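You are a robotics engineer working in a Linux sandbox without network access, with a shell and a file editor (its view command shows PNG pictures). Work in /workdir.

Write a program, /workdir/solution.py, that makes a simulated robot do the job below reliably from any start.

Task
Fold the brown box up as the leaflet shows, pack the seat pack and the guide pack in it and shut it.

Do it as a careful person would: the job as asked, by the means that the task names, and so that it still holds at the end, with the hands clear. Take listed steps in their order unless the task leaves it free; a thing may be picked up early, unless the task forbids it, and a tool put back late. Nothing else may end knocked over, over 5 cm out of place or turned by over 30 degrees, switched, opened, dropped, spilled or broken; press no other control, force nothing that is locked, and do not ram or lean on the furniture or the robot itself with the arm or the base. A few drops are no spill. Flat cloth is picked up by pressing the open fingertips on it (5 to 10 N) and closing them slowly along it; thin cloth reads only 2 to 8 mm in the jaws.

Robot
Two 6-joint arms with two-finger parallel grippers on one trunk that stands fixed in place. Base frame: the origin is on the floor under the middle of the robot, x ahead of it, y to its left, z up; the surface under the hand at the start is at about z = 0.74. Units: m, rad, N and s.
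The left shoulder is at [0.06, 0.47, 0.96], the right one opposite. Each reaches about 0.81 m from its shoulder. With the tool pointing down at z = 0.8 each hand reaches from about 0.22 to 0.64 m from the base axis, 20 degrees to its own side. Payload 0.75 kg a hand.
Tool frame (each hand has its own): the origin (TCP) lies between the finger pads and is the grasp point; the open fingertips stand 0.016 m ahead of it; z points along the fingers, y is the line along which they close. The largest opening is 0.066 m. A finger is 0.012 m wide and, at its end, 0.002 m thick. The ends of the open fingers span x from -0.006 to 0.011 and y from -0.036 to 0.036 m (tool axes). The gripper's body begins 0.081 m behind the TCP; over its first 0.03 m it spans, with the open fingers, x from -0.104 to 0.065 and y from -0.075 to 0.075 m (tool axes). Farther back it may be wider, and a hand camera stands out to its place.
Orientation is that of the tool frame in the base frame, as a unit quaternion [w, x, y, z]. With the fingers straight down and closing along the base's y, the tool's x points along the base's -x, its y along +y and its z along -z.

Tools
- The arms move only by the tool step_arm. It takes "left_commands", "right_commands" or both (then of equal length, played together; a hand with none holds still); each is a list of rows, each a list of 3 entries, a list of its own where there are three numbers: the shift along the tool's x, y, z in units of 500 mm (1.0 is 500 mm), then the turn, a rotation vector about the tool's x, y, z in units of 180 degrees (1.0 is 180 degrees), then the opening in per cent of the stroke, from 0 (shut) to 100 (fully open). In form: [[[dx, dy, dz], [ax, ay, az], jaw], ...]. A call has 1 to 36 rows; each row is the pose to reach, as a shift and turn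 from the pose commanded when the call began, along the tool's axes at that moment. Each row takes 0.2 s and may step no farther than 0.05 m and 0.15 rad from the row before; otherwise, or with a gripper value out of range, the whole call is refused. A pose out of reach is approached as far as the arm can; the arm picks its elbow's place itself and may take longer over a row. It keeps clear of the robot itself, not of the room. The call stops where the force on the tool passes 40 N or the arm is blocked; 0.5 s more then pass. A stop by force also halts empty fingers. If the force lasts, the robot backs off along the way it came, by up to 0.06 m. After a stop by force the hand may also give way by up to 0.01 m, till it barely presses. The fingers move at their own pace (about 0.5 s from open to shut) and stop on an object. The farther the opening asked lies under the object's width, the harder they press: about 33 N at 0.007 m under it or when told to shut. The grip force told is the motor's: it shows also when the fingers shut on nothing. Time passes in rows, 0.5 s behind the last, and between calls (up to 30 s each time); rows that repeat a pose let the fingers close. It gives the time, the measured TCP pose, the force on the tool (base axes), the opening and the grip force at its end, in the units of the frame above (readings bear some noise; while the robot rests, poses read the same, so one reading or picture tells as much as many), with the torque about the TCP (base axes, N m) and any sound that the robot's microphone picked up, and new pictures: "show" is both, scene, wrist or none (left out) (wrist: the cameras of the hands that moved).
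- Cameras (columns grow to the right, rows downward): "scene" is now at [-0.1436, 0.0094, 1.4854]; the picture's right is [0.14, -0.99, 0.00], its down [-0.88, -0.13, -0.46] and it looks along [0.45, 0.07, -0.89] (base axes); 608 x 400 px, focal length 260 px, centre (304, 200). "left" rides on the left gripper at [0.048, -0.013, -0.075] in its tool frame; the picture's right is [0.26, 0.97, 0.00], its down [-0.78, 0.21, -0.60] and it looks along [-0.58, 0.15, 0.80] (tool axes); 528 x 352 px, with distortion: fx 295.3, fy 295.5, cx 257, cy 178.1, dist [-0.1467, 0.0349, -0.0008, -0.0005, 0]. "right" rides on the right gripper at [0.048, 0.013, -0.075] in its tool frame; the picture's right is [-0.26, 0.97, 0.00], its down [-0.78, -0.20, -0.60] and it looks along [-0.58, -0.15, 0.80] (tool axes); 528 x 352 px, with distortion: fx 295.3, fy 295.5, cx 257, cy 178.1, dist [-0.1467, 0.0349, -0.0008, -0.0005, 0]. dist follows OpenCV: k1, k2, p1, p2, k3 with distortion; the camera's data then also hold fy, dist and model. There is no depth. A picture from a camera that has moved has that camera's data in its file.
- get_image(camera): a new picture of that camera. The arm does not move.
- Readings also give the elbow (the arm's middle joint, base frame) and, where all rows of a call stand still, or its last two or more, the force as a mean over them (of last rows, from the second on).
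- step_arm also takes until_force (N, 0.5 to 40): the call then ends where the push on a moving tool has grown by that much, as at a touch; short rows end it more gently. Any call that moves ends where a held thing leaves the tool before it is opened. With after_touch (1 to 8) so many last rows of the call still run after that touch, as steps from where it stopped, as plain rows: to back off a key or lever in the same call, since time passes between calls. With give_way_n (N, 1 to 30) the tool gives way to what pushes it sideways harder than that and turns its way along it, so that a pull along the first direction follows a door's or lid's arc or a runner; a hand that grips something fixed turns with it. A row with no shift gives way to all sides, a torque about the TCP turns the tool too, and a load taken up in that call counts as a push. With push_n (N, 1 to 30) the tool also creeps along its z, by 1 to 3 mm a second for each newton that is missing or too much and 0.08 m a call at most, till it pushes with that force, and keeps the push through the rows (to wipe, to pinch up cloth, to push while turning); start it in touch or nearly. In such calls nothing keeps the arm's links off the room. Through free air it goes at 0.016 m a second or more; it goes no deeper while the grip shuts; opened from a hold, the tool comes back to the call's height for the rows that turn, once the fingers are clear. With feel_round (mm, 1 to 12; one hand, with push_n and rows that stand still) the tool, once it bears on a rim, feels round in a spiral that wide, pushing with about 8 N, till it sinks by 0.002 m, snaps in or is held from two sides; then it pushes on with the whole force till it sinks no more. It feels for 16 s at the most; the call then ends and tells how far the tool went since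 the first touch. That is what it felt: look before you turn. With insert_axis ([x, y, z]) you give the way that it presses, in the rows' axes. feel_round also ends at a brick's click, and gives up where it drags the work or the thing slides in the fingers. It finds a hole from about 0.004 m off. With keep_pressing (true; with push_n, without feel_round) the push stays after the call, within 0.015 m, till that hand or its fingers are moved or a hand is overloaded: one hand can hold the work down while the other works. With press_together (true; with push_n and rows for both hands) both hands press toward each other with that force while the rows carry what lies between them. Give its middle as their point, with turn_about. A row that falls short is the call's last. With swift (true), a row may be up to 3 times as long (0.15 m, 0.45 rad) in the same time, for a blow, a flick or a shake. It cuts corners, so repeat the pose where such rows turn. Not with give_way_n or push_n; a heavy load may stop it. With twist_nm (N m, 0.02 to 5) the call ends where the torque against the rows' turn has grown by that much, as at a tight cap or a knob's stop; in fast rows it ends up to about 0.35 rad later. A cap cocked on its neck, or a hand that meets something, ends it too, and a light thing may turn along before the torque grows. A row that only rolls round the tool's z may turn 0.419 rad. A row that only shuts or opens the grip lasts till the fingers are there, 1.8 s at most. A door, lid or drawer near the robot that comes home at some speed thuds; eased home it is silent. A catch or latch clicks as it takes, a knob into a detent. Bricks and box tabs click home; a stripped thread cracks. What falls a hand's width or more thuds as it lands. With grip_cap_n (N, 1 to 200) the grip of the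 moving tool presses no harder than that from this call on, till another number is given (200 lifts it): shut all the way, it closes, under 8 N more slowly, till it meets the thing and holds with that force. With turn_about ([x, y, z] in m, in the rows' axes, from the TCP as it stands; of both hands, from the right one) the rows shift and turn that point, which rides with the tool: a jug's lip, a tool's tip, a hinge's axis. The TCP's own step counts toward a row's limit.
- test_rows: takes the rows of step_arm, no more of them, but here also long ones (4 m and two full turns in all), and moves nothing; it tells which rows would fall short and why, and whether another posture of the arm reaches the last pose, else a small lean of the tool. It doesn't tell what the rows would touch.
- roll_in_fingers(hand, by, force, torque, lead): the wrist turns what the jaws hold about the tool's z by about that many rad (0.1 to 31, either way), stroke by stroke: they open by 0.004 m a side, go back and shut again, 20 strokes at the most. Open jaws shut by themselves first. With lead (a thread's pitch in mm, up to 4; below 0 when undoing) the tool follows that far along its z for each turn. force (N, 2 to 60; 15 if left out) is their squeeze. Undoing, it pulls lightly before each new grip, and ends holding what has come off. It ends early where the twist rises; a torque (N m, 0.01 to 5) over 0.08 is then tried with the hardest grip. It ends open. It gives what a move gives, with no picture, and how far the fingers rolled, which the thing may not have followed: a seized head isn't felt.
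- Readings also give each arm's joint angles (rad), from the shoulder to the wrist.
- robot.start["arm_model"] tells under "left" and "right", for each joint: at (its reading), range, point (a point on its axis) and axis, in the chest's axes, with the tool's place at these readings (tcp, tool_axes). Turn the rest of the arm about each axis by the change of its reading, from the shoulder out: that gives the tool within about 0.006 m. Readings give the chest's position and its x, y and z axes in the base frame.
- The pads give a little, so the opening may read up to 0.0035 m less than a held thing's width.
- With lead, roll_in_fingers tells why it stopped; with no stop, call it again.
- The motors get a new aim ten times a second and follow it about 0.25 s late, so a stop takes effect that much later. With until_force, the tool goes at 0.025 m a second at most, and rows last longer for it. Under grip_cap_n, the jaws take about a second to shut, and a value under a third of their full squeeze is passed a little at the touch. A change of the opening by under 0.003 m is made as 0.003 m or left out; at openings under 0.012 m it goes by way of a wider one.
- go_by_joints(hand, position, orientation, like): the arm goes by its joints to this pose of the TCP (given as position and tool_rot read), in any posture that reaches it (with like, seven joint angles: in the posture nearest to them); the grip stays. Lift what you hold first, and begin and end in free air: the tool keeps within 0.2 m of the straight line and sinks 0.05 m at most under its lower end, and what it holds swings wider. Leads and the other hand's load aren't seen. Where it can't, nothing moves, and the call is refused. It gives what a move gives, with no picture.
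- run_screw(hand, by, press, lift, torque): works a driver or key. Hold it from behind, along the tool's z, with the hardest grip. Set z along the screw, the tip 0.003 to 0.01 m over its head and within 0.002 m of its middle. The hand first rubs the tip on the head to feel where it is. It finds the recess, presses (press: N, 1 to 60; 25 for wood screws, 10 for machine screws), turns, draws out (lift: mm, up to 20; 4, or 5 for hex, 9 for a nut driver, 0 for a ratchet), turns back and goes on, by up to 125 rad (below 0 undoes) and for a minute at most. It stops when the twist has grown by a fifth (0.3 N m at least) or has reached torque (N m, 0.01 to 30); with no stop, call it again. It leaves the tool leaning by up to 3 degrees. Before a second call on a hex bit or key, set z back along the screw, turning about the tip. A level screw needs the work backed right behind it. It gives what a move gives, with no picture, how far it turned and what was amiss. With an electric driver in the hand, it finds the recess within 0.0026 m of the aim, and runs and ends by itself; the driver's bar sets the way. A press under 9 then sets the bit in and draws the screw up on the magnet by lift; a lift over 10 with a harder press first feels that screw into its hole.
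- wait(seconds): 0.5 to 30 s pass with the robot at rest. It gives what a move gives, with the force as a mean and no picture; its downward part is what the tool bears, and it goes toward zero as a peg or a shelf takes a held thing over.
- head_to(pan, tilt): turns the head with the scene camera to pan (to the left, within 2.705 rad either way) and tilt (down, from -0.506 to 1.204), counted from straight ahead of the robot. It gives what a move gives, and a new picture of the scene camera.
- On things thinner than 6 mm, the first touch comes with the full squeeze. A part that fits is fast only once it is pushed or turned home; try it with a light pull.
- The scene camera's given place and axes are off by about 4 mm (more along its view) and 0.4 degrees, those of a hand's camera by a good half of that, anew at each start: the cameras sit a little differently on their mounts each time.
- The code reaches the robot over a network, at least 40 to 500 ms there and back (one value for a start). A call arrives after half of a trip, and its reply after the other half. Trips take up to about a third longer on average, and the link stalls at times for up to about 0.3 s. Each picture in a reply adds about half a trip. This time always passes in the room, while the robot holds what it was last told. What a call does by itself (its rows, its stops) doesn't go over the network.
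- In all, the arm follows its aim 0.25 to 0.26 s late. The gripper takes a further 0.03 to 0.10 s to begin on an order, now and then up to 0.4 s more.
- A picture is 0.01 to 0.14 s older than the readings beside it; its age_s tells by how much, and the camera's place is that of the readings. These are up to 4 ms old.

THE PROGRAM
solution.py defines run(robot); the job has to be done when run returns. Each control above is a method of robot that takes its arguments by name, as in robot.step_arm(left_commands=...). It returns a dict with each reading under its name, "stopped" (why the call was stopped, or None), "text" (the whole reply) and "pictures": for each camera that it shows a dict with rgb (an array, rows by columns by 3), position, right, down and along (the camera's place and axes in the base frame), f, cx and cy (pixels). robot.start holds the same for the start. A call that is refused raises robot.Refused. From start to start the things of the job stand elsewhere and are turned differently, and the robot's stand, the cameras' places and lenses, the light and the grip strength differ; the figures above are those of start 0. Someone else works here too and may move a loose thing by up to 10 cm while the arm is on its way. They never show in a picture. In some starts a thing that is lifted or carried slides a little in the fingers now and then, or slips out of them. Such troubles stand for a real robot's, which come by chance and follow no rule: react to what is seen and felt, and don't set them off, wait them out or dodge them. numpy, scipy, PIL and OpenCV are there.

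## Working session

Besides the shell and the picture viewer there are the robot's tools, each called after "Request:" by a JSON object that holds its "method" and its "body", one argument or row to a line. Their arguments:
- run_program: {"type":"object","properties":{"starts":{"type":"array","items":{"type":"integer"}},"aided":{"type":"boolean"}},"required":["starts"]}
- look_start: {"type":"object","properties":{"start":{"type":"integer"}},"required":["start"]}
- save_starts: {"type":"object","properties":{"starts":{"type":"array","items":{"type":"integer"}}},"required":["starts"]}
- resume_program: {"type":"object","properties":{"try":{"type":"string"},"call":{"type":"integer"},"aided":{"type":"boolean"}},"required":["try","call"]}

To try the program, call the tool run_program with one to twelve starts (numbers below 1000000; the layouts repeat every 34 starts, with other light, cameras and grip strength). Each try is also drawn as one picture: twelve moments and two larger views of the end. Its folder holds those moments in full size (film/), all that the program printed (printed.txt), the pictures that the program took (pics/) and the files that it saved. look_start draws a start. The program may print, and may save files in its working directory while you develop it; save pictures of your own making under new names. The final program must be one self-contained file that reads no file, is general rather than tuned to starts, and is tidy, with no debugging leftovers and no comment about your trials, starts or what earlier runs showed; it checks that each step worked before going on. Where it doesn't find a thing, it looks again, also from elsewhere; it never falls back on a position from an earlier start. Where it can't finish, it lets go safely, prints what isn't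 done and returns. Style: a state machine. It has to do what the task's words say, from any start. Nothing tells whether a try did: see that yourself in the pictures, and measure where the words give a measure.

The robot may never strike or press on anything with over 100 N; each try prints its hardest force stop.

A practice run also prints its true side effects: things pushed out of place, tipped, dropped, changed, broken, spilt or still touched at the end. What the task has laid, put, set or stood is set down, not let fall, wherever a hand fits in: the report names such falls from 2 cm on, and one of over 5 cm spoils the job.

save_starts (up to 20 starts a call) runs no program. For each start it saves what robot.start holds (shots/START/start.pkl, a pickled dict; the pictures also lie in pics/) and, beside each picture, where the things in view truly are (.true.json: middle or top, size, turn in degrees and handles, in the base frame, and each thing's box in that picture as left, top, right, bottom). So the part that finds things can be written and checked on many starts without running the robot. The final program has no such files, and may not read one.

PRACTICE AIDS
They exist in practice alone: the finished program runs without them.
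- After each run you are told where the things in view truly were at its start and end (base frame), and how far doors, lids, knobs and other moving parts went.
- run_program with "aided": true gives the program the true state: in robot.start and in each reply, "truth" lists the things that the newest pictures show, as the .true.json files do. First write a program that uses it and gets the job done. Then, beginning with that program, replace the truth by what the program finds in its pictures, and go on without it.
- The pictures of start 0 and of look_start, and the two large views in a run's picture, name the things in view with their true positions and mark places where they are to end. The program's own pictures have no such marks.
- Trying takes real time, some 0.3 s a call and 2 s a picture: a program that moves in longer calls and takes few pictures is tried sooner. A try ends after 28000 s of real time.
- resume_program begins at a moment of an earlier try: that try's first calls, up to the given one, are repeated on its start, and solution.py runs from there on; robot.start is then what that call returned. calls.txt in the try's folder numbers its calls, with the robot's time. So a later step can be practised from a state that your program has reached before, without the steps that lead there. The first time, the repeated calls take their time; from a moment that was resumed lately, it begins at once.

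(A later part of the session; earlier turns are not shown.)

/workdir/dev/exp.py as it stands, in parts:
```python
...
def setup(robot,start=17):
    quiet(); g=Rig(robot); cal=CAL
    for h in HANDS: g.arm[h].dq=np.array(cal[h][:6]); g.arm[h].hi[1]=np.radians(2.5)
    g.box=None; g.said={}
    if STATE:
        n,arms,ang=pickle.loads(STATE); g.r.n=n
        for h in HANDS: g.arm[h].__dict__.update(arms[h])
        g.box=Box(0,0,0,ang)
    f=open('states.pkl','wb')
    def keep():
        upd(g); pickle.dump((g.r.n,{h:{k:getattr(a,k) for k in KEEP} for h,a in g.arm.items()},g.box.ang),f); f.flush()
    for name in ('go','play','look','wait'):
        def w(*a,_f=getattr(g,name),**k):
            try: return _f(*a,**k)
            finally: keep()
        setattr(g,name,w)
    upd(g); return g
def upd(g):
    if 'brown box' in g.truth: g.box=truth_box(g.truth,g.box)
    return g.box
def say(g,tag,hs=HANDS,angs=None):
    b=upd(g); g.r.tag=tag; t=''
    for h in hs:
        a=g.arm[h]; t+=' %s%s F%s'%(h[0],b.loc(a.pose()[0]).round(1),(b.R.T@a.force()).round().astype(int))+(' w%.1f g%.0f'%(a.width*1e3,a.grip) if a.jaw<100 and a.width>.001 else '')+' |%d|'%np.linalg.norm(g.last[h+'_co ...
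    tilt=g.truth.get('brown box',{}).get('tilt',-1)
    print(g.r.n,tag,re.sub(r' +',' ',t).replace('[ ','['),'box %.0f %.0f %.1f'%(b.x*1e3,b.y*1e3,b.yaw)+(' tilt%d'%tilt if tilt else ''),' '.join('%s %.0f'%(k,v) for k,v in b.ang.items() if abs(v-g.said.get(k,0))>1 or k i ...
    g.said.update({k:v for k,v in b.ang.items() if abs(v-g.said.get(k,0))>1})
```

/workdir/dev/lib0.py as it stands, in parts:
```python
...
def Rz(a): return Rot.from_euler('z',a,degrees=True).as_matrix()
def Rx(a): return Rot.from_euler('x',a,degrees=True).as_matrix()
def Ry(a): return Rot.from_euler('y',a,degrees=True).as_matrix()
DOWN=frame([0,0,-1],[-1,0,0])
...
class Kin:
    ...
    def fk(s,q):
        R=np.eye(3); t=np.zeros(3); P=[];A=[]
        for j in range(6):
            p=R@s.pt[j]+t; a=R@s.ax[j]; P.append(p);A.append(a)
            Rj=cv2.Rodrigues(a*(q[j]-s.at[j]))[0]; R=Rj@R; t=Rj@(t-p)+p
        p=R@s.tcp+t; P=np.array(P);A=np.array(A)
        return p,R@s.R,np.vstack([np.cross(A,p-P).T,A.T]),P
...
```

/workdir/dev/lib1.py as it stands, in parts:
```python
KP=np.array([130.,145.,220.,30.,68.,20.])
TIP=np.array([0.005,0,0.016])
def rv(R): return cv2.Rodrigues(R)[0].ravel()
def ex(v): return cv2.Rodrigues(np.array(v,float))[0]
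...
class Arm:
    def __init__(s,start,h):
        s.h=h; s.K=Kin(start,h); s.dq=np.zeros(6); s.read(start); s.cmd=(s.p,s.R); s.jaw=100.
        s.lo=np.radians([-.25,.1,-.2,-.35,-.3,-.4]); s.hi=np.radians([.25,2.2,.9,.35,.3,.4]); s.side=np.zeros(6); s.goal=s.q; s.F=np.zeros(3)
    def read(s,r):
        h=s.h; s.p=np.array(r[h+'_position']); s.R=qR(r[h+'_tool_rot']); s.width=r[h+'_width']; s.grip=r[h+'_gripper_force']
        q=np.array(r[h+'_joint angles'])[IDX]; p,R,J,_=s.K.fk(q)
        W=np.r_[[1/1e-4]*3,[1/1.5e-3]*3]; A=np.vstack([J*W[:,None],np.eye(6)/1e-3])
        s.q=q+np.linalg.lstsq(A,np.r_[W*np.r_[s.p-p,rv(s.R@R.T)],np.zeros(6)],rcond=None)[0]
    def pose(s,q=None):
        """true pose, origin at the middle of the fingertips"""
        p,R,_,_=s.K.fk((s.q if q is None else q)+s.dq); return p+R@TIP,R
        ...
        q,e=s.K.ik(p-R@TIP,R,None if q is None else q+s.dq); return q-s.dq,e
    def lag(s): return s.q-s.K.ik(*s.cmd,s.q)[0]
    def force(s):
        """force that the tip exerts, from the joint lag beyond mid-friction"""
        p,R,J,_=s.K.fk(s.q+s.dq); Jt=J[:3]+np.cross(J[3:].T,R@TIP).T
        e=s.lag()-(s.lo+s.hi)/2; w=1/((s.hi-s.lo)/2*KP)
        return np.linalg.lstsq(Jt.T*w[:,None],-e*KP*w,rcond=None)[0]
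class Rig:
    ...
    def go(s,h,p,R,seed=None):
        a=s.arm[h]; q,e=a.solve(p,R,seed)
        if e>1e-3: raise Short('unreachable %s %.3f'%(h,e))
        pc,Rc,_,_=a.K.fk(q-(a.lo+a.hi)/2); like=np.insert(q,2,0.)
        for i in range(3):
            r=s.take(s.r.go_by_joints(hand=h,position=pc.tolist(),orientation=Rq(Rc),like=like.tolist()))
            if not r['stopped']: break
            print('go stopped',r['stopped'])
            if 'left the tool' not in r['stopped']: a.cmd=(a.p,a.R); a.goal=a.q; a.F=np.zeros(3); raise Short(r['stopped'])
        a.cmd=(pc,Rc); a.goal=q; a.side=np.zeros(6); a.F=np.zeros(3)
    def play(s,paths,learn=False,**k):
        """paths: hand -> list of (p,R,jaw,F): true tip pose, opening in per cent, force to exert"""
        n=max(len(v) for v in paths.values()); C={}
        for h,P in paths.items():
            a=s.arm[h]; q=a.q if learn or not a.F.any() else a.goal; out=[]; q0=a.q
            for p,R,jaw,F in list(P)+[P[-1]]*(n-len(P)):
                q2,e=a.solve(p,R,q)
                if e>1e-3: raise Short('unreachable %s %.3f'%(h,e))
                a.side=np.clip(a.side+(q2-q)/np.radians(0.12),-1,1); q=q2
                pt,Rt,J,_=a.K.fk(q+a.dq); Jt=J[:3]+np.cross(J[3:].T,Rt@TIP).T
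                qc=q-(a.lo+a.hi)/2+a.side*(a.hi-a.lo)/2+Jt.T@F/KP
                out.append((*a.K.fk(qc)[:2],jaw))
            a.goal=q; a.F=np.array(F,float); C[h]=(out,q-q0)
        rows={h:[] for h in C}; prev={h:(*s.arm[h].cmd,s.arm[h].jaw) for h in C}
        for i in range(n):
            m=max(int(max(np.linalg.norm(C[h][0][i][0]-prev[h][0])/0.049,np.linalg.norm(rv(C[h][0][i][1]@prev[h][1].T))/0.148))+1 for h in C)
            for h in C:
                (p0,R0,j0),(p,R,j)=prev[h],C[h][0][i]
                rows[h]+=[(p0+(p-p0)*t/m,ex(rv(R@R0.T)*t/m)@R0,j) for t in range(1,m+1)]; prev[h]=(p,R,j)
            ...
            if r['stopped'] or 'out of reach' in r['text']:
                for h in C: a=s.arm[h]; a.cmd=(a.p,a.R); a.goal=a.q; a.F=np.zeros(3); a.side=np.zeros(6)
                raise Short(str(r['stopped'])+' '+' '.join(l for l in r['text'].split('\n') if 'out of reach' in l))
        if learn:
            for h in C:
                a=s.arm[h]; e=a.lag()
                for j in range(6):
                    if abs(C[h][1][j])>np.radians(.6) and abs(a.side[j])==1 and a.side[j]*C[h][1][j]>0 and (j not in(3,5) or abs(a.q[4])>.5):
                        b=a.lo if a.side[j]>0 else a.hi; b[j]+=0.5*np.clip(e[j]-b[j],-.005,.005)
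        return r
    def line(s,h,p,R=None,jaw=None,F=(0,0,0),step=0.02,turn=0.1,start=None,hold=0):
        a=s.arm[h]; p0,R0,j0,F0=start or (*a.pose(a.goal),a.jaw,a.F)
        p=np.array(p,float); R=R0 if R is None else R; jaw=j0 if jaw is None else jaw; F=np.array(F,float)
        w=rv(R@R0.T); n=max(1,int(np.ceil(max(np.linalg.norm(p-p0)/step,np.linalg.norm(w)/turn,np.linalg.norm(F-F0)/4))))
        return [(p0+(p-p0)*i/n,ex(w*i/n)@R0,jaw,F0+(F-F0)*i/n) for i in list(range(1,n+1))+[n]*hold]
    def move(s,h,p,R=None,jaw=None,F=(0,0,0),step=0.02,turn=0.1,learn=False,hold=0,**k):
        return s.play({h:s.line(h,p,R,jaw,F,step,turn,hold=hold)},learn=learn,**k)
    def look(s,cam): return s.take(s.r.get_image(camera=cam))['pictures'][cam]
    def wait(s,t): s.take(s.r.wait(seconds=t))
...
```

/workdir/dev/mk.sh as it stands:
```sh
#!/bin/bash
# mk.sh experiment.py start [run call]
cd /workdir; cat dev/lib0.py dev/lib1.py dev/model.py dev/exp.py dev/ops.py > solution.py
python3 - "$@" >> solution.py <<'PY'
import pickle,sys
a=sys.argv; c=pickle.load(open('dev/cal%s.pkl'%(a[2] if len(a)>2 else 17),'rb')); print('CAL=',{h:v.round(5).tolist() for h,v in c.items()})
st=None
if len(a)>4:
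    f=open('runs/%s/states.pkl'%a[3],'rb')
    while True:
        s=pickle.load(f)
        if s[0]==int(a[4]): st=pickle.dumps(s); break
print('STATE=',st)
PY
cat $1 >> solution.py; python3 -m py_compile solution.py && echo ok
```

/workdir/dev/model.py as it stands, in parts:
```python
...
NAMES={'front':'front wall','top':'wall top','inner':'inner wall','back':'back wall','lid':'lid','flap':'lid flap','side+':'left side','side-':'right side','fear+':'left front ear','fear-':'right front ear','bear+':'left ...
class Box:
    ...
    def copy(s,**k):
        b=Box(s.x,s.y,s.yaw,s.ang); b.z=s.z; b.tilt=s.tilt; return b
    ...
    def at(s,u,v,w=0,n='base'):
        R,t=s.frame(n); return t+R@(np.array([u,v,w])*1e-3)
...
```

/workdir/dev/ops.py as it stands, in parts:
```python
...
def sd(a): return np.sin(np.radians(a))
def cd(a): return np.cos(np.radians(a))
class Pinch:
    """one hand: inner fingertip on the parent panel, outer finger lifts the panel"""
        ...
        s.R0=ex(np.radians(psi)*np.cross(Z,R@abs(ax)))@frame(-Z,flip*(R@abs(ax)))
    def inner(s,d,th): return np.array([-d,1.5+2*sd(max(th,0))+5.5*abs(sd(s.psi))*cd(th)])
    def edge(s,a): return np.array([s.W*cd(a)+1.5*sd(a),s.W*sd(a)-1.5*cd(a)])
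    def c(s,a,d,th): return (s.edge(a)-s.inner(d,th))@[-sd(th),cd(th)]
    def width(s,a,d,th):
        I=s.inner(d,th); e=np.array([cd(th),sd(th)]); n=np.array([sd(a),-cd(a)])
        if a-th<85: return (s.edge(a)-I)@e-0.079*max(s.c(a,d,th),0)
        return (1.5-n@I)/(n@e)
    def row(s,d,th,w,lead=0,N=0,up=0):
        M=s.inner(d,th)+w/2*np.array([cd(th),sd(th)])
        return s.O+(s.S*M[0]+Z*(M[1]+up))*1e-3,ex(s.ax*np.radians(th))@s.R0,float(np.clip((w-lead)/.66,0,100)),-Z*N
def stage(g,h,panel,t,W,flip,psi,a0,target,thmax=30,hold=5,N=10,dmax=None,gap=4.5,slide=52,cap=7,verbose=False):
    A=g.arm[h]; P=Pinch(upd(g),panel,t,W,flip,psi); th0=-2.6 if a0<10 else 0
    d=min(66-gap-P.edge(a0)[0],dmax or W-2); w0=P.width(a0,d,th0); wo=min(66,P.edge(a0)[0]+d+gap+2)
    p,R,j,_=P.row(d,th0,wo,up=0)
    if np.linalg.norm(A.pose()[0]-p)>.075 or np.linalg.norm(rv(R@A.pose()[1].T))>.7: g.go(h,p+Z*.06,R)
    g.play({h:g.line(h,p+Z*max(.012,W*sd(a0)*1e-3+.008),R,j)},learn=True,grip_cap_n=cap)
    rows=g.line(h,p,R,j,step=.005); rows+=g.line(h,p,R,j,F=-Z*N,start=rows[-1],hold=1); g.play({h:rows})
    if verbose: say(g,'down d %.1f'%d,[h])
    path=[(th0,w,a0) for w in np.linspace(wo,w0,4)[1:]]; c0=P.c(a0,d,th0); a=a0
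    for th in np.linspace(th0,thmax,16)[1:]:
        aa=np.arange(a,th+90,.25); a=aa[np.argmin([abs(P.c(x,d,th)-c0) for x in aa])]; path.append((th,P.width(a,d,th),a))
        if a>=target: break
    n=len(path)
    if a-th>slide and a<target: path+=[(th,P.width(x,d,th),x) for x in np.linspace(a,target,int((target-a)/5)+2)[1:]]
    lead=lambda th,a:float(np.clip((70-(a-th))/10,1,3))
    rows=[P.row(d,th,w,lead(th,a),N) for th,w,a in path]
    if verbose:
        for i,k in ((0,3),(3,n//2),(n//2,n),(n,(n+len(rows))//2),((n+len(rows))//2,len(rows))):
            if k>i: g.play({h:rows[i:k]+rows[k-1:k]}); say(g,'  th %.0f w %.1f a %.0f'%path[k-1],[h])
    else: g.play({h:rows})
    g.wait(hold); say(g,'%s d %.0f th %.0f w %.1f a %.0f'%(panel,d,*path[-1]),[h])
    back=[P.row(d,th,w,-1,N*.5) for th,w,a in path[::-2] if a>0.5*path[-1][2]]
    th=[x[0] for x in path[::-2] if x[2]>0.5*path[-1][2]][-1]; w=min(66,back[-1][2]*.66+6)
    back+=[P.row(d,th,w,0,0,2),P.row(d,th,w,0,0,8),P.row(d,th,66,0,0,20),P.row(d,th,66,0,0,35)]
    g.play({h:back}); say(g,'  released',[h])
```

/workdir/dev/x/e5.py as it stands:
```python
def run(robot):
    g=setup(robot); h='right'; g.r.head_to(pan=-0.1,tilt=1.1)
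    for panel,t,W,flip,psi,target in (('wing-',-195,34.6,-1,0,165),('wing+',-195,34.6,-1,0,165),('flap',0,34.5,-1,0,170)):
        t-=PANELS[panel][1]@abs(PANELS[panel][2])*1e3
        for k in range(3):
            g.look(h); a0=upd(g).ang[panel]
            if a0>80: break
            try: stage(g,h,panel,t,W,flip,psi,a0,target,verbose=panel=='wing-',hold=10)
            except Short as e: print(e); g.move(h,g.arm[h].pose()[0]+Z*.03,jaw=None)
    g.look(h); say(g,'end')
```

```bash
cd /workdir; python3 - <<'EOF'
s=open('dev/lib1.py').read()
s=s.replace("KP=np.array([130.,145.,220.,30.,68.,20.])","KP=np.array([135.,215.,220.,30.,68.,20.])")
s=s.replace("s.lo=np.radians([-.25,.1,-.2,-.35,-.3,-.4]); s.hi=np.radians([.25,2.2,.9,.35,.3,.4])","s.lo=np.radians([-.25,.0,-.2,-.3,-.3,-.4]); s.hi=np.radians([.25,.5,.8,.3,.35,.4])")
s=s.replace("""    def lag(s)""","""    def band(s,q):
        \"\"\"middle and half width of the lag that friction and sag leave in each joint\"\"\"
        hi=s.hi.copy(); hi[1]+=0.077*(s.K.l1*np.sin(q[1]+s.K.bend)+s.K.l2*np.sin(q[1]+q[2])); return (s.lo+hi)/2,(hi-s.lo)/2
    def lag(s)""")
s=s.replace("e=s.lag()-(s.lo+s.hi)/2; w=1/((s.hi-s.lo)/2*KP)","mid,half=s.band(s.q); e=s.lag()-mid; w=1/(half*KP)")
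s=s.replace("a.K.fk(q-(a.lo+a.hi)/2)","a.K.fk(q-a.band(q)[0])")
s=s.replace("qc=q-(a.lo+a.hi)/2+a.side*(a.hi-a.lo)/2+Jt.T@F/KP","mid,half=a.band(q); qc=q-mid+a.side*half+Jt.T@F/KP")
s=s.replace("b[j]+=0.5*np.clip(e[j]-b[j],-.005,.005)","mid,half=a.band(a.q); b[j]+=0.3*np.clip(e[j]-mid[j]+a.side[j]*half[j],-.005,.005)")
open('dev/lib1.py','w').write(s)
s=open('dev/exp.py').read()
s=s.replace("; g.arm[h].hi[1]=np.radians(2.5)","")
open('dev/exp.py','w').write(s)
s=open('dev/ops.py').read()
a=s.index("    def row(")
s=s[:a]+'''    def row(s,d,th,w,lead=0,N=0,up=0):
        M=s.inner(d,th)+w/2*np.array([cd(th),sd(th)])
        return s.O+(s.S*M[0]+Z*(M[1]+up))*1e-3,ex(s.ax*np.radians(th))@s.R0,float(np.clip((w-2-lead)/.66,0,100)),-Z*N
def stage(g,h,panel,t,W,flip,psi,a0,target,thmax=30,hold=5,N=8,dmax=None,gap=5,slide=52,cap=5,verbose=False):
    A=g.arm[h]; P=Pinch(upd(g),panel,t,W,flip,psi); th0=-2.8 if a0<10 else -1
    d=min(68-gap-P.edge(a0)[0],dmax or W-2); w0=P.width(a0,d,th0); wo=min(68,P.edge(a0)[0]+d+gap+2)
    p,R,j,_=P.row(d,th0,wo,up=0)
    if np.linalg.norm(A.pose()[0]-p)>.075 or np.linalg.norm(rv(R@A.pose()[1].T))>.7: g.go(h,p+Z*.06,R)
    g.play({h:g.line(h,p+Z*max(.012,W*sd(a0)*1e-3+.008),R,j)},learn=True,grip_cap_n=cap)
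    rows=g.line(h,p,R,j,step=.005); rows+=g.line(h,p,R,j,F=-Z*N,start=rows[-1],hold=1); g.play({h:rows})
    if verbose: say(g,'down d %.1f'%d,[h])
    P.O+=Z*(A.pose()[0]-p)[2]
    g.play({h:[P.row(d,th0,w,l,N) for w,l in ((wo-3,0),(w0,0),(w0,3),(w0,8),(w0,8),(w0,8))]})
    wc=A.width*1e3+2.5
    if verbose: say(g,'closed w0 %.1f wc %.1f'%(w0,wc),[h])
    if wc>w0-6:
        d+=wc-w0; P.O+=P.S*(P.S@(A.pose()[0]-P.row(d,th0,wc)[0]))
    path=[(th0,wc,a0)]; c0=P.c(a0,d,th0); a=a0
    for th in np.linspace(th0,thmax,16)[1:]:
        aa=np.arange(a,th+90,.25); a=aa[np.argmin([abs(P.c(x,d,th)-c0) for x in aa])]; path.append((th,P.width(a,d,th),a))
        if a>=target: break
    n=len(path)
    if a-th>slide and a<target: path+=[(th,P.width(x,d,th),x) for x in np.linspace(a,target,int((target-a)/5)+2)[1:]]
    lead=lambda th,a:float(np.clip((90-(a-th))/8,2,6))
    rows=[P.row(d,th,w,lead(th,a),N) for th,w,a in path]
    if verbose:
        for i,k in ((0,3),(3,n//2),(n//2,n),(n,(n+len(rows))//2),((n+len(rows))//2,len(rows))):
            if k>i: g.play({h:rows[i:k]+rows[k-1:k]},grip_cap_n=cap if i<n else 12); say(g,'  th %.0f w %.1f a %.0f'%path[k-1],[h])
    else:
        g.play({h:rows[:n]})
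        if len(rows)>n: g.play({h:rows[n:]},grip_cap_n=12)
    g.wait(hold); say(g,'%s d %.0f th %.0f w %.1f a %.0f'%(panel,d,*path[-1]),[h])
    bk=[x for x in path[::-2] if x[2]>0.5*path[-1][2]]
    back=[P.row(d,th,w,-1,N*.5) for th,w,a in bk]
    th=bk[-1][0]; w=min(68,bk[-1][1]+5)
    back+=[P.row(d,th,w,0,0,2),P.row(d,th,w,0,0,8),P.row(d,th,68,0,0,20),P.row(d,th,68,0,0,35)]
    g.play({h:back}); say(g,'  released',[h])
'''
open('dev/ops.py','w').write(s)
EOF
sed -i "s/except Short as e: print(e); g.move.*/except Short as e: print(e); return/" dev/x/e5.py; dev/mk.sh dev/x/e5.py 17
```

```text
ok
```

Request:
{"method": "run_program", "body": {
  "starts": [17],
  "aided": true
}}

```text
start 17: the program ran to its end; ended at 229 s after 74 calls; force stops 0; side effects: none; picture: runs/015_start17/film.png
truly, at the start (base frame, m): brown box middle [0.388, 0.015, 0.741], turned 175.0 degrees; seat pack middle [0.349, 0.347, 0.752], turned 72.0 degrees; brown box inside top [0.388, 0.013, 0.743], turned 175.0 degrees; guide pack middle [0.453, 0.274, 0.75], turned -45.0 degrees; brown box right side middle [0.285, 0.024, 0.741], turned to 0.0 degrees (shut 90.0, open 0.0); brown box right back ear middle [0.277, -0.068, 0.741], turned to 0.0 degrees (shut 90.0, open 0.0); brown box back wall middle [0.38, -0.078, 0.741], turned to -0.0 degrees (shut 90.0, open 0.0); brown box right front ear middle [0.293, 0.119, 0.741], turned to -0.0 degrees (shut 90.0, open 0.0); brown box right lid wing middle [0.279, -0.16, 0.741], turned to 0.0 degrees (shut 90.0, open 0.0); brown box front wall middle [0.396, 0.108, 0.741], turned to -0.0 degrees (shut 90.0, open 0.0); brown box lid middle [0.372, -0.166, 0.741], turned to 0.0 degrees (shut 90.0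, open 0.0); brown box inner wall middle [0.4, 0.157, 0.741], turned to 0.0 degrees (shut 90.0, open 0.0); brown box wall top middle [0.398, 0.133, 0.741], turned to -0.0 degrees (shut 90.0, open 0.0); brown box left side middle [0.491, 0.006, 0.741], turned to 0.0 degrees (shut 90.0, open 0.0); brown box left back ear middle [0.482, -0.086, 0.741], turned to 0.0 degrees (shut 90.0, open 0.0); brown box left front ear middle [0.498, 0.101, 0.741], turned to -0.0 degrees (shut 90.0, open 0.0)
truly, at the end (base frame, m): brown box middle [0.387, 0.062, 0.742], turned 173.0 degrees; seat pack middle [0.349, 0.347, 0.752], turned 72.0 degrees; brown box inside top [0.387, 0.061, 0.743], turned 173.0 degrees; guide pack middle [0.453, 0.274, 0.75], turned -45.0 degrees; brown box lid flap middle [0.354, -0.2, 0.743], turned to 3.4 degrees (shut 90.0, open 0.0); brown box lid middle [0.365, -0.117, 0.741], turned to 0.0 degrees (shut 90.0, open 0.0); brown box left lid wing middle [0.457, -0.132, 0.742], turned to 0.9 degrees (shut 90.0, open 0.0); brown box right lid wing middle [0.272, -0.109, 0.742], turned to 0.5 degrees (shut 90.0, open 0.0); brown box back wall middle [0.376, -0.03, 0.742], turned to -0.0 degrees (shut 90.0, open 0.0); brown box left back ear middle [0.478, -0.042, 0.742], turned to 0.4 degrees (shut 90.0, open 0.0); brown box right back ear middle [0.274, -0.017, 0.742], turned to 0.0 degrees (shut 90.0, open 0.0); brown box left side middle [0.49, 0.05, 0.742], turned to 0.1 degrees (shut 90.0, open 0.0); brown box right side middle [0.285, 0.075, 0.742], turned to 0.2 degrees (shut 90.0, open 0.0); brown box inner wall middle [0.405, 0.204, 0.742], turned to -0.0 degrees (shut 90.0, open 0.0); leaflet middle [0.701, -0.083, 0.873], turned -109.0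 degrees; brown box front wall middle [0.399, 0.155, 0.742], turned to 0.0 degrees (shut 90.0, open 0.0)
truly, parts that move: brown box right side turns from 90 (shut) to 0 (open) degrees: 0 at the start, 0 to 0.2 on the way, 0.2 at the end; brown box right back ear turns from 90 (shut) to 0 (open) degrees: 0 at the start, 0 to 0 on the way, 0 at the end; brown box back wall turns from 90 (shut) to 0 (open) degrees: -0 at the start, -0.2 to -0 on the way, -0 at the end; brown box right front ear turns from 90 (shut) to 0 (open) degrees: -0 at the start, -0 to -0 on the way, 0 at the end; brown box right lid wing turns from 90 (shut) to 0 (open) degrees: 0 at the start, 0 to 7.9 on the way, 0.5 at the end; brown box front wall turns from 90 (shut) to 0 (open) degrees: -0 at the start, -0 to -0 on the way, 0 at the end; brown box lid turns from 90 (shut) to 0 (open) degrees: 0 at the start, 0 to 0.1 on the way, 0 at the end; brown box inner wall turns from 90 (shut) to 0 (open) degrees: 0 at the start, 0 to 0 on the way, -0 at the end
```

```bash
cd /workdir; cat $(ls -dt runs/*/ | head -1)out.txt
```

```text
5 down d 28.4  r[-82.2 -196.3 1.2] F[2 3 -20] |22| box 388 15 -4.9 
6 closed w0 63.1 wc 56.6  r[-82.8 -196.4 1.1] F[0 -1 -4] w54.1 g3 |13| box 389 15 -4.7 
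7   th 2 w 62.9 a 8  r[-84.3 -196.3 3.4] F[-1 0 -8] w55.4 g0 |16| box 392 16 -4.3 
8   th 13 w 61.0 a 28  r[-83.2 -195.5 8.6] F[-1 -1 -4] w51.8 g0 |16| box 392 16 -4.1 
9   th 30 w 53.8 a 61  r[-76.4 -195. 14.7] F[1 -2 5] w44.3 g0 |16| box 391 15 -4.5 
10 wing- d 28 th 30 w 53.8 a 61  r[-76.1 -195. 14.7] F[1 -2 2] w43.8 g0 |12| box 391 15 -4.5 
11   released  r[-90.9 -195.5 47.8] F[0 -3 9] |9| box 395 16 -4.3 
14 down d 28.4  r[-83.3 -195. 1.3] F[2 2 -20] |23| box 395 16 -4.3 
15 closed w0 63.0 wc 57.1  r[-83.6 -197. 1.1] F[-1 -1 1] w54.6 g0 |14| box 397 17 -3.7 
16   th 2 w 57.0 a 8  r[-85.3 -196.6 3.3] F[0 0 -7] w49.0 g0 |19| box 397 17 -3.6 wing- 1
17   th 13 w 55.4 a 27  r[-84.8 -196.3 8.2] F[1 1 -1] w48.6 g0 |19| box 397 17 -3.6 
18   th 30 w 50.0 a 56  r[-78.7 -195. 13.8] F[2 -1 2] w40.5 g0 |19| box 397 17 -3.6 
19 wing- d 22 th 30 w 50.0 a 56  r[-78.3 -194.9 13.8] F[1 0 -1] w40.2 g0 |16| box 397 17 -3.6 
20   released  r[-93.7 -195.8 48.9] F[-1 -1 7] |9| box 403 18 -3.4 
23 down d 28.4  r[-83.4 -196.4 1.2] F[2 3 -23] |23| box 403 18 -3.4 
24 closed w0 63.0 wc 58.2  r[-82.9 -195.8 1.1] F[2 1 -12] w55.7 g4 |16| box 404 18 -3.2 
25   th 2 w 58.0 a 9  r[-82. -196.1 3.2] F[0 0 -8] w55.4 g3 |19| box 404 18 -3.4 wing- 8
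26   th 13 w 56.3 a 28  r[-78.7 -195.3 8. ] F[-1 -2 4] w49.1 g0 |14| box 403 18 -3.4 wing- 0
27   th 30 w 50.6 a 57  r[-73.3 -194.3 14.3] F[1 -1 -1] w41.8 g0 |19| box 402 17 -3.4 
28 wing- d 24 th 30 w 50.6 a 57  r[-73. -194.4 14.3] F[1 0 -4] w41.3 g0 |14| box 402 17 -3.4 
29   released  r[-88.5 -194.9 48.7] F[0 -1 6] |9| box 406 18 -3.2 
36 wing+ d 28 th 30 w 53.7 a 61  r[73.4 -197.2 14.3] F[-2 0 1] w44.5 g0 |8| box 402 19 -3.8 
37   released  r[88.8 -196.1 47.6] F[-2 -2 7] |9| box 399 20 -3.7 
43 wing+ d 28 th 30 w 53.7 a 61  r[82. -195.9 14.3] F[-1 1 1] w44.5 g0 |5| box 392 22 -5.6 
44   released  r[98.1 -195. 48.4] F[-2 -2 7] |8| box 389 23 -5.6 
50 wing+ d 28 th 30 w 53.5 a 62  r[80.9 -195.2 14. ] F[-2 0 1] w44.3 g0 |6| box 382 24 -7.3 
51   released  r[95.1 -193.7 48.8] F[-1 -1 3] |9| box 381 25 -7.3 
58 flap d 28 th 30 w 53.7 a 61  r[1. -253.2 15.1] F[0 0 -4] w46.1 g0 |15| box 382 36 -7.5 
59   released  r[-0.1 -267.1 49.4] F[-1 0 5] |9| box 383 41 -7.1 
65 flap d 25 th 30 w 51.9 a 58  r[-0.9 -245.5 15. ] F[0 1 -3] w44.8 g0 |16| box 383 43 -7.0 flap 2
66   released  r[-0.2 -259.8 49.4] F[-1 -1 4] |8| box 384 48 -7.1 
72 flap d 28 th 30 w 52.7 a 64  r[-0.4 -250.5 14.5] F[0 1 -1] w43.4 g0 |15| box 386 57 -7.3 
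73   released  r[0.3 -264.9 49.7] F[-1 -1 6] |9| box 387 62 -7.3 
74 end  l[-88.7 299.2 287.5] F[-1 0 -4] |1| r[0.3 -264.9 49.7] F[-1 -1 6] |9| box 387 62 -7.3 
```

```bash
cd /workdir; python3 - <<'EOF'
s=open('dev/lib1.py').read()
s=s.replace("a.side=np.clip(a.side+(q2-q)/np.radians(0.12),-1,1); q=q2","a.side=np.clip((q2-q)/np.radians(0.3) if F[2]<-1 else a.side+(q2-q)/np.radians(0.12),-1,1); q=q2")
open('dev/lib1.py','w').write(s)
EOF
cat > dev/x/e8.py <<'EOF'
def run(robot):
    g=setup(robot); h='right'; A=g.arm[h]; b=g.box
    def touch(tag,p,R,jaw,N=12):
        g.move(h,p+Z*.018,R,jaw,step=.03)
        rows=g.line(h,p+Z*.003,R,jaw,step=.005); rows+=g.line(h,p+Z*.003,R,jaw,F=-Z*N,start=rows[-1],hold=2); g.play({h:rows})
        q,Q=A.pose(); print(tag,'z %.2f'%((q[2]-.74)*1e3),'tilt x %.2f y %.2f'%tuple(np.degrees(np.arcsin(Q[2,:2]))),'Fz',g.last[h+'_contact_force'][2])
        g.move(h,q+Z*.018,R,jaw)
    R0=b.R@Rz(90)@DOWN
    g.go(h,b.at(0,-330,60),R0)
    for nm,p in (('table',b.at(0,-310,-1.5)),('card',b.at(0,-220,1.5))):
        for th in (-5,0,5): touch('%s open %d'%(nm,th),p,b.R@Ry(th)@Rz(90)@DOWN,100)
        for ps in (-15,0,15): touch('%s shut %d'%(nm,ps),p,b.R@Rx(ps)@Rz(90)@DOWN,0)
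    for th in (-7,-5,-3,-2,-1,1): touch('edge %d'%th,b.at(-84,-195,0),b.R@Ry(th)@Rz(90)@DOWN,100)
EOF
dev/mk.sh dev/x/e8.py 17
```

```text
ok
```

Request:
{"method": "run_program", "body": {
  "starts": [17],
  "aided": true
}}

```text
start 17: the program ran to its end; ended at 80 s after 55 calls; force stops 0; side effects: none; picture: runs/016_start17/film.png
truly, at the start (base frame, m): brown box middle [0.388, 0.015, 0.741], turned 175.0 degrees; seat pack middle [0.349, 0.347, 0.752], turned 72.0 degrees; brown box inside top [0.388, 0.013, 0.743], turned 175.0 degrees; guide pack middle [0.453, 0.274, 0.75], turned -45.0 degrees; brown box right side middle [0.285, 0.024, 0.741], turned to 0.0 degrees (shut 90.0, open 0.0); brown box right back ear middle [0.277, -0.068, 0.741], turned to 0.0 degrees (shut 90.0, open 0.0); brown box back wall middle [0.38, -0.078, 0.741], turned to -0.0 degrees (shut 90.0, open 0.0); brown box right front ear middle [0.293, 0.119, 0.741], turned to -0.0 degrees (shut 90.0, open 0.0); brown box right lid wing middle [0.279, -0.16, 0.741], turned to 0.0 degrees (shut 90.0, open 0.0); brown box front wall middle [0.396, 0.108, 0.741], turned to -0.0 degrees (shut 90.0, open 0.0); brown box lid middle [0.372, -0.166, 0.741], turned to 0.0 degrees (shut 90.0, open 0.0); brown box inner wall middle [0.4, 0.157, 0.741], turned to 0.0 degrees (shut 90.0, open 0.0); brown box wall top middle [0.398, 0.133, 0.741], turned to -0.0 degrees (shut 90.0, open 0.0); brown box left side middle [0.491, 0.006, 0.741], turned to 0.0 degrees (shut 90.0, open 0.0); brown box left back ear middle [0.482, -0.086, 0.741], turned to 0.0 degrees (shut 90.0, open 0.0); brown box left front ear middle [0.498, 0.101, 0.741], turned to -0.0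 degrees (shut 90.0, open 0.0)
truly, at the end (base frame, m): brown box middle [0.379, 0.003, 0.742], turned 174.0 degrees; seat pack middle [0.349, 0.347, 0.752], turned 72.0 degrees; brown box inside top [0.379, 0.002, 0.743], turned 174.0 degrees; guide pack middle [0.453, 0.274, 0.75], turned -45.0 degrees; brown box right lid wing middle [0.268, -0.17, 0.742], turned to 0.1 degrees (shut 90.0, open 0.0); brown box lid middle [0.361, -0.177, 0.741], turned to 0.0 degrees (shut 90.0, open 0.0); brown box right back ear middle [0.267, -0.079, 0.742], turned to 0.0 degrees (shut 90.0, open 0.0); brown box back wall middle [0.37, -0.089, 0.742], turned to -0.0 degrees (shut 90.0, open 0.0); brown box lid flap middle [0.353, -0.26, 0.742], turned to 0.1 degrees (shut 90.0, open 0.0); brown box left lid wing middle [0.453, -0.189, 0.742], turned to 0.1 degrees (shut 90.0, open 0.0); brown box right side middle [0.276, 0.014, 0.742], turned to 0.0 degrees (shut 90.0, open 0.0); brown box left back ear middle [0.472, -0.099, 0.742], turned to 0.0 degrees (shut 90.0, open 0.0); brown box left side middle [0.482, -0.007, 0.742], turned to 0.0 degrees (shut 90.0, open 0.0); brown box right front ear middle [0.286, 0.108, 0.742], turned to 0.0 degrees (shut 90.0, open 0.0); brown box front wall middle [0.388, 0.096, 0.742], turned to 0.0 degrees (shut 90.0, open 0.0); brown box wall top middle [0.391, 0.121, 0.741], turned to -0.0 degrees (shut 90.0, open 0.0)
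truly, parts that move: brown box right side turns from 90 (shut) to 0 (open) degrees: 0 at the start, 0 to 0 on the way, 0 at the end; brown box right back ear turns from 90 (shut) to 0 (open) degrees: 0 at the start, 0 to 0 on the way, 0 at the end; brown box back wall turns from 90 (shut) to 0 (open) degrees: -0 at the start, -0 to 0.1 on the way, -0 at the end; brown box right front ear turns from 90 (shut) to 0 (open) degrees: -0 at the start, -0 to -0 on the way, 0 at the end; brown box right lid wing turns from 90 (shut) to 0 (open) degrees: 0 at the start, -0.3 to 0.1 on the way, 0.1 at the end; brown box front wall turns from 90 (shut) to 0 (open) degrees: -0 at the start, -0 to -0 on the way, 0 at the end; brown box lid turns from 90 (shut) to 0 (open) degrees: 0 at the start, -0.1 to 0 on the way, 0 at the end; brown box inner wall turns from 90 (shut) to 0 (open) degrees: 0 at the start, 0 to 0 on the way, 0 at the end
```

```bash
cd /workdir; cat $(ls -dt runs/*/ | head -1)out.txt
```

```text
table open -5 z 4.53 tilt x -0.30 y -4.85 Fz 14.5
table open 0 z 1.64 tilt x -0.01 y 0.15 Fz 7.6
table open 5 z 4.29 tilt x -0.27 y 4.49 Fz 11.6
table shut -15 z 3.49 tilt x 14.48 y -0.35 Fz 12.6
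table shut 0 z 1.64 tilt x 0.13 y 0.06 Fz 8.4
table shut 15 z 2.52 tilt x -14.86 y -0.08 Fz 5.6
card open -5 z 7.04 tilt x -0.37 y -5.13 Fz 10.3
card open 0 z 4.04 tilt x 0.08 y 0.10 Fz 8.5
card open 5 z 6.87 tilt x -0.20 y 4.60 Fz 11.4
card shut -15 z 6.21 tilt x 14.47 y -0.10 Fz 8.8
card shut 0 z 4.24 tilt x 0.20 y 0.11 Fz 9.8
card shut 15 z 5.40 tilt x -14.65 y -0.04 Fz 9.6
edge -7 z 5.19 tilt x -0.41 y -6.88 Fz 10.6
edge -5 z 6.80 tilt x -0.51 y -5.27 Fz 13.9
edge -3 z 5.78 tilt x -0.44 y -3.19 Fz 10.7
edge -2 z 4.93 tilt x -0.07 y -2.00 Fz 14.2
edge -1 z 4.60 tilt x -0.20 y -1.18 Fz 9.4
edge 1 z 4.26 tilt x -0.20 y 0.86 Fz 10.7
```

```bash
cd /workdir; python3 - <<'EOF'
s=open('dev/lib1.py').read()
s=s.replace("TIP=np.array([0.005,0,0.016])","TIP=np.array([0.003,0,0.0172])")
open('dev/lib1.py','w').write(s)
s=open('dev/ops.py').read()
s=s.replace("th0=-2.8 if a0<10 else -1","th0=-1.8 if a0<10 else -1").replace("N=8,dmax","N=15,dmax").replace("[-d,1.5+2*sd","[-d,1.0+2*sd").replace("cap=5,","cap=6,")
s=s.replace("lead=lambda th,a:float(np.clip((90-(a-th))/8,2,6))","lead=lambda th,a:float(np.clip((90-(a-th))/6,2,8))")
open('dev/ops.py','w').write(s)
EOF
dev/mk.sh dev/x/e5.py 17
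```

```text
ok
```

Request:
{"method": "run_program", "body": {
  "starts": [17],
  "aided": true
}}

```text
start 17: the program ran to its end; ended at 255 s after 74 calls; force stops 0; side effects: none; picture: runs/017_start17/film.png
truly, at the start (base frame, m): brown box middle [0.388, 0.015, 0.741], turned 175.0 degrees; seat pack middle [0.349, 0.347, 0.752], turned 72.0 degrees; brown box inside top [0.388, 0.013, 0.743], turned 175.0 degrees; guide pack middle [0.453, 0.274, 0.75], turned -45.0 degrees; brown box right side middle [0.285, 0.024, 0.741], turned to 0.0 degrees (shut 90.0, open 0.0); brown box right back ear middle [0.277, -0.068, 0.741], turned to 0.0 degrees (shut 90.0, open 0.0); brown box back wall middle [0.38, -0.078, 0.741], turned to -0.0 degrees (shut 90.0, open 0.0); brown box right front ear middle [0.293, 0.119, 0.741], turned to -0.0 degrees (shut 90.0, open 0.0); brown box right lid wing middle [0.279, -0.16, 0.741], turned to 0.0 degrees (shut 90.0, open 0.0); brown box front wall middle [0.396, 0.108, 0.741], turned to -0.0 degrees (shut 90.0, open 0.0); brown box lid middle [0.372, -0.166, 0.741], turned to 0.0 degrees (shut 90.0, open 0.0); brown box inner wall middle [0.4, 0.157, 0.741], turned to 0.0 degrees (shut 90.0, open 0.0); brown box wall top middle [0.398, 0.133, 0.741], turned to -0.0 degrees (shut 90.0, open 0.0); brown box left side middle [0.491, 0.006, 0.741], turned to 0.0 degrees (shut 90.0, open 0.0); brown box left back ear middle [0.482, -0.086, 0.741], turned to 0.0 degrees (shut 90.0, open 0.0); brown box left front ear middle [0.498, 0.101, 0.741], turned to -0.0 degrees (shut 90.0, open 0.0)
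truly, at the end (base frame, m): brown box middle [0.381, 0.017, 0.742], turned 174.0 degrees; seat pack middle [0.349, 0.347, 0.752], turned 72.0 degrees; brown box inside top [0.38, 0.015, 0.743], turned 174.0 degrees; guide pack middle [0.453, 0.274, 0.75], turned -45.0 degrees; brown box lid flap middle [0.351, -0.246, 0.742], turned to 3.1 degrees (shut 90.0, open 0.0); brown box lid middle [0.36, -0.163, 0.742], turned to 0.0 degrees (shut 90.0, open 0.0); brown box left lid wing middle [0.452, -0.177, 0.742], turned to 0.9 degrees (shut 90.0, open 0.0); brown box right lid wing middle [0.267, -0.156, 0.742], turned to 0.7 degrees (shut 90.0, open 0.0); brown box back wall middle [0.37, -0.076, 0.742], turned to -0.0 degrees (shut 90.0, open 0.0); brown box left back ear middle [0.472, -0.087, 0.742], turned to 0.3 degrees (shut 90.0, open 0.0); brown box right back ear middle [0.268, -0.064, 0.742], turned to -0.0 degrees (shut 90.0, open 0.0); brown box left side middle [0.483, 0.005, 0.742], turned to 0.2 degrees (shut 90.0, open 0.0); brown box right side middle [0.278, 0.028, 0.742], turned to 0.1 degrees (shut 90.0, open 0.0); brown box front wall middle [0.391, 0.109, 0.742], turned to 0.0 degrees (shut 90.0, open 0.0); brown box left front ear middle [0.494, 0.1, 0.742], turned to 0.1 degrees (shut 90.0, open 0.0); brown box right front ear middle [0.289, 0.123, 0.742], turned to 0.0 degrees (shut 90.0, open 0.0)
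truly, parts that move: brown box right side turns from 90 (shut) to 0 (open) degrees: 0 at the start, 0 to 0.2 on the way, 0.1 at the end; brown box right back ear turns from 90 (shut) to 0 (open) degrees: 0 at the start, -0.1 to 0 on the way, -0 at the end; brown box back wall turns from 90 (shut) to 0 (open) degrees: -0 at the start, -0.2 to -0 on the way, -0 at the end; brown box right front ear turns from 90 (shut) to 0 (open) degrees: -0 at the start, -0 to -0 on the way, 0 at the end; brown box right lid wing turns from 90 (shut) to 0 (open) degrees: 0 at the start, 0 to 7.4 on the way, 0.7 at the end; brown box front wall turns from 90 (shut) to 0 (open) degrees: -0 at the start, -0 to 0.1 on the way, 0 at the end; brown box lid turns from 90 (shut) to 0 (open) degrees: 0 at the start, 0 to 0.2 on the way, 0 at the end; brown box inner wall turns from 90 (shut) to 0 (open) degrees: 0 at the start, 0 to 0 on the way, 0 at the end
```

```bash
cd /workdir; cat $(ls -dt runs/*/ | head -1)out.txt
```

```text
5 down d 28.4  r[-83.3 -195.6 0.1] F[0 0 -13] |13| box 388 15 -4.9 
6 closed w0 63.0 wc 62.8  r[-80.2 -195.8 0.2] F[-1 -1 -12] w60.3 g6 |13| box 387 15 -4.9 
7   th 2 w 62.7 a 8  r[-80.4 -195.4 2.5] F[-1 -1 -10] w60.2 g5 |13| box 387 15 -4.9 wing- 7
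8   th 13 w 61.0 a 28  r[-76.4 -195.3 7.4] F[-1 -1 -4] w52.3 g0 |11| box 386 15 -4.9 wing- 0
9   th 30 w 54.4 a 59  r[-70.1 -193.8 13.1] F[1 -2 -2] w43.4 g0 |13| box 385 14 -4.9 
10 wing- d 28 th 30 w 54.4 a 59  r[-70.1 -193.8 13.2] F[1 -1 -3] w43.2 g0 |13| box 385 14 -4.9 
11   released  r[-83.6 -194. 46.2] F[0 -1 8] |9| box 389 14 -4.9 
14 down d 28.4  r[-83. -195.9 -0. ] F[-1 -1 -12] |14| box 389 15 -4.9 
15 closed w0 63.0 wc 62.7  r[-79.5 -196.3 0. ] F[-1 -2 -9] w60.2 g4 |16| box 388 15 -5.2 
16   th 2 w 62.6 a 8  r[-79.6 -196. 2.2] F[-1 -1 -10] w59.7 g6 |14| box 388 15 -5.2 wing- 7
17   th 13 w 60.8 a 28  r[-76. -195.1 7. ] F[-2 -1 -5] w50.9 g0 |11| box 387 14 -4.9 wing- 0
18   th 30 w 54.3 a 59  r[-70.9 -194. 13.6] F[1 -2 0] w45.6 g0 |16| box 387 14 -5.0 
19 wing- d 28 th 30 w 54.3 a 59  r[-70.6 -194.1 13.5] F[1 -2 -2] w45.4 g0 |15| box 387 14 -5.0 
20   released  r[-82.7 -195.3 47.1] F[0 0 4] |9| box 391 14 -5.0 
23 down d 28.4  r[-83.1 -194.9 0.1] F[0 0 -14] |13| box 391 14 -5.0 
24 closed w0 63.0 wc 62.0  r[-80.3 -195.3 -0.1] F[-1 -1 -11] w59.5 g5 |12| box 390 14 -5.0 
25   th 2 w 61.9 a 8  r[-80.2 -195.1 2.3] F[-1 -1 -12] w59.4 g4 |12| box 390 14 -5.0 wing- 7
26   th 13 w 60.2 a 28  r[-76.7 -194.4 7.2] F[-2 -2 -3] w51.7 g0 |13| box 389 14 -4.9 wing- 1
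27   th 30 w 53.8 a 58  r[-70.5 -193.3 13.2] F[1 -1 -3] w43.0 g0 |13| box 388 13 -5.0 
28 wing- d 27 th 30 w 53.8 a 58  r[-70.4 -193.3 13.1] F[1 -1 -3] w42.9 g0 |12| box 388 13 -5.0 
29   released  r[-84.7 -193.5 47.2] F[0 -1 7] |9| box 392 12 -5.0 
36 wing+ d 30 th 30 w 55.5 a 61  r[69.3 -196.8 12.6] F[-1 1 -3] w43.7 g0 |10| box 392 11 -5.4 
37   released  r[85.9 -194.9 46.8] F[-4 -3 9] |9| box 389 12 -5.4 
43 wing+ d 29 th 30 w 55.0 a 61  r[71.4 -196.3 12.9] F[-2 0 -4] w44.5 g0 |12| box 389 11 -6.0 
44   released  r[86.3 -192.8 47.3] F[-2 -2 5] |9| box 385 11 -5.8 
50 wing+ d 30 th 30 w 55.2 a 61  r[69.9 -196.5 12.3] F[-3 -2 -3] w43.0 g0 |11| box 384 10 -6.2 
51   released  r[85.8 -193.2 46.6] F[-2 -2 5] |9| box 380 11 -6.0 
58 flap d 29 th 30 w 54.8 a 60  r[1.3 -240.9 13.1] F[-2 0 -1] w43.2 g0 |20| box 380 8 -6.2 
59   released  r[1.4 -255. 47.2] F[-1 0 6] |9| box 380 13 -6.2 
65 flap d 29 th 30 w 54.9 a 60  r[0.6 -240.9 13.4] F[-1 0 -7] w43.4 g0 |21| box 380 10 -6.4 
66   released  r[1.5 -254.5 47.6] F[0 0 5] |9| box 380 14 -6.4 
72 flap d 27 th 30 w 53.9 a 58  r[1.7 -241.9 12.9] F[-1 0 -9] w42.2 g0 |21| box 380 13 -6.7 flap 3
73   released  r[-0.1 -255.2 47.3] F[-1 -1 9] |9| box 381 17 -6.5 
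74 end  l[-81.6 346.8 286.3] F[-1 0 -4] |1| r[-0.1 -255.2 47.3] F[-1 -1 9] |9| box 381 17 -6.5 
```

```bash
cd /workdir; cat > dev/x/e9.py <<'EOF'
def run(robot):
    g=setup(robot); h='right'; A=g.arm[h]
    for panel,t,W,psi,cap,N,ths in (('wing-',-195,34.6,0,6,18,(0,1,2,2,2,2,3,4,5,6)),('wing-',-195,34.6,0,12,22,(0,2,4,4,4,6,8,12,20)),('wing+',-195,34.6,10,6,18,(0,1,2,2,2,2,3,4,5,6,8,12)),('flap',0,34.5,0,9,20,(12,12,12,20,30)),('side-',-30,43,0,6,18,(0,1,2,2,2,3,4,6,8,12))):
        g.look('scene'); P=Pinch(upd(g),panel,t,W,-1,psi); d=62-W; th0=-1.8
        p,R,j,_=P.row(d,th0,68)
        g.go(h,p+Z*.05,R); g.move(h,p+Z*.012,R,100,learn=True,grip_cap_n=cap)
        rows=g.line(h,p,R,j,step=.005); rows+=g.line(h,p,R,j,F=-Z*N,start=rows[-1],hold=1); g.play({h:rows})
        g.play({h:[P.row(d,th0,w,l,N) for w,l in ((65,0),(62,0),(62,3),(62,8),(62,8),(62,8))]},show='wrist'); say(g,'%s psi %d cap %d'%(panel,psi,cap),[h])
        out=''
        for th in ths:
            w=62-max(0,th-8)*.4
            g.play({h:[P.row(d,th,w,8,N)]}); out+=' %.1f:%.1f(w%.1f g%.0f)'%(np.degrees(np.arcsin(A.pose()[1][:,1]@Z*np.sign(A.pose()[1][:,1]@P.S))),g.truth[NAMES[panel]]['now'],A.width*1e3,A.grip)
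        print(out)
        g.play({h:[P.row(d,th,w,0,0,2),P.row(d,th,w,0,0,6),P.row(d,th,68,0,0,12),P.row(d,th,68,0,0,30)]}); say(g,'up',[h])
EOF
dev/mk.sh dev/x/e9.py 17
```

```text
ok
```

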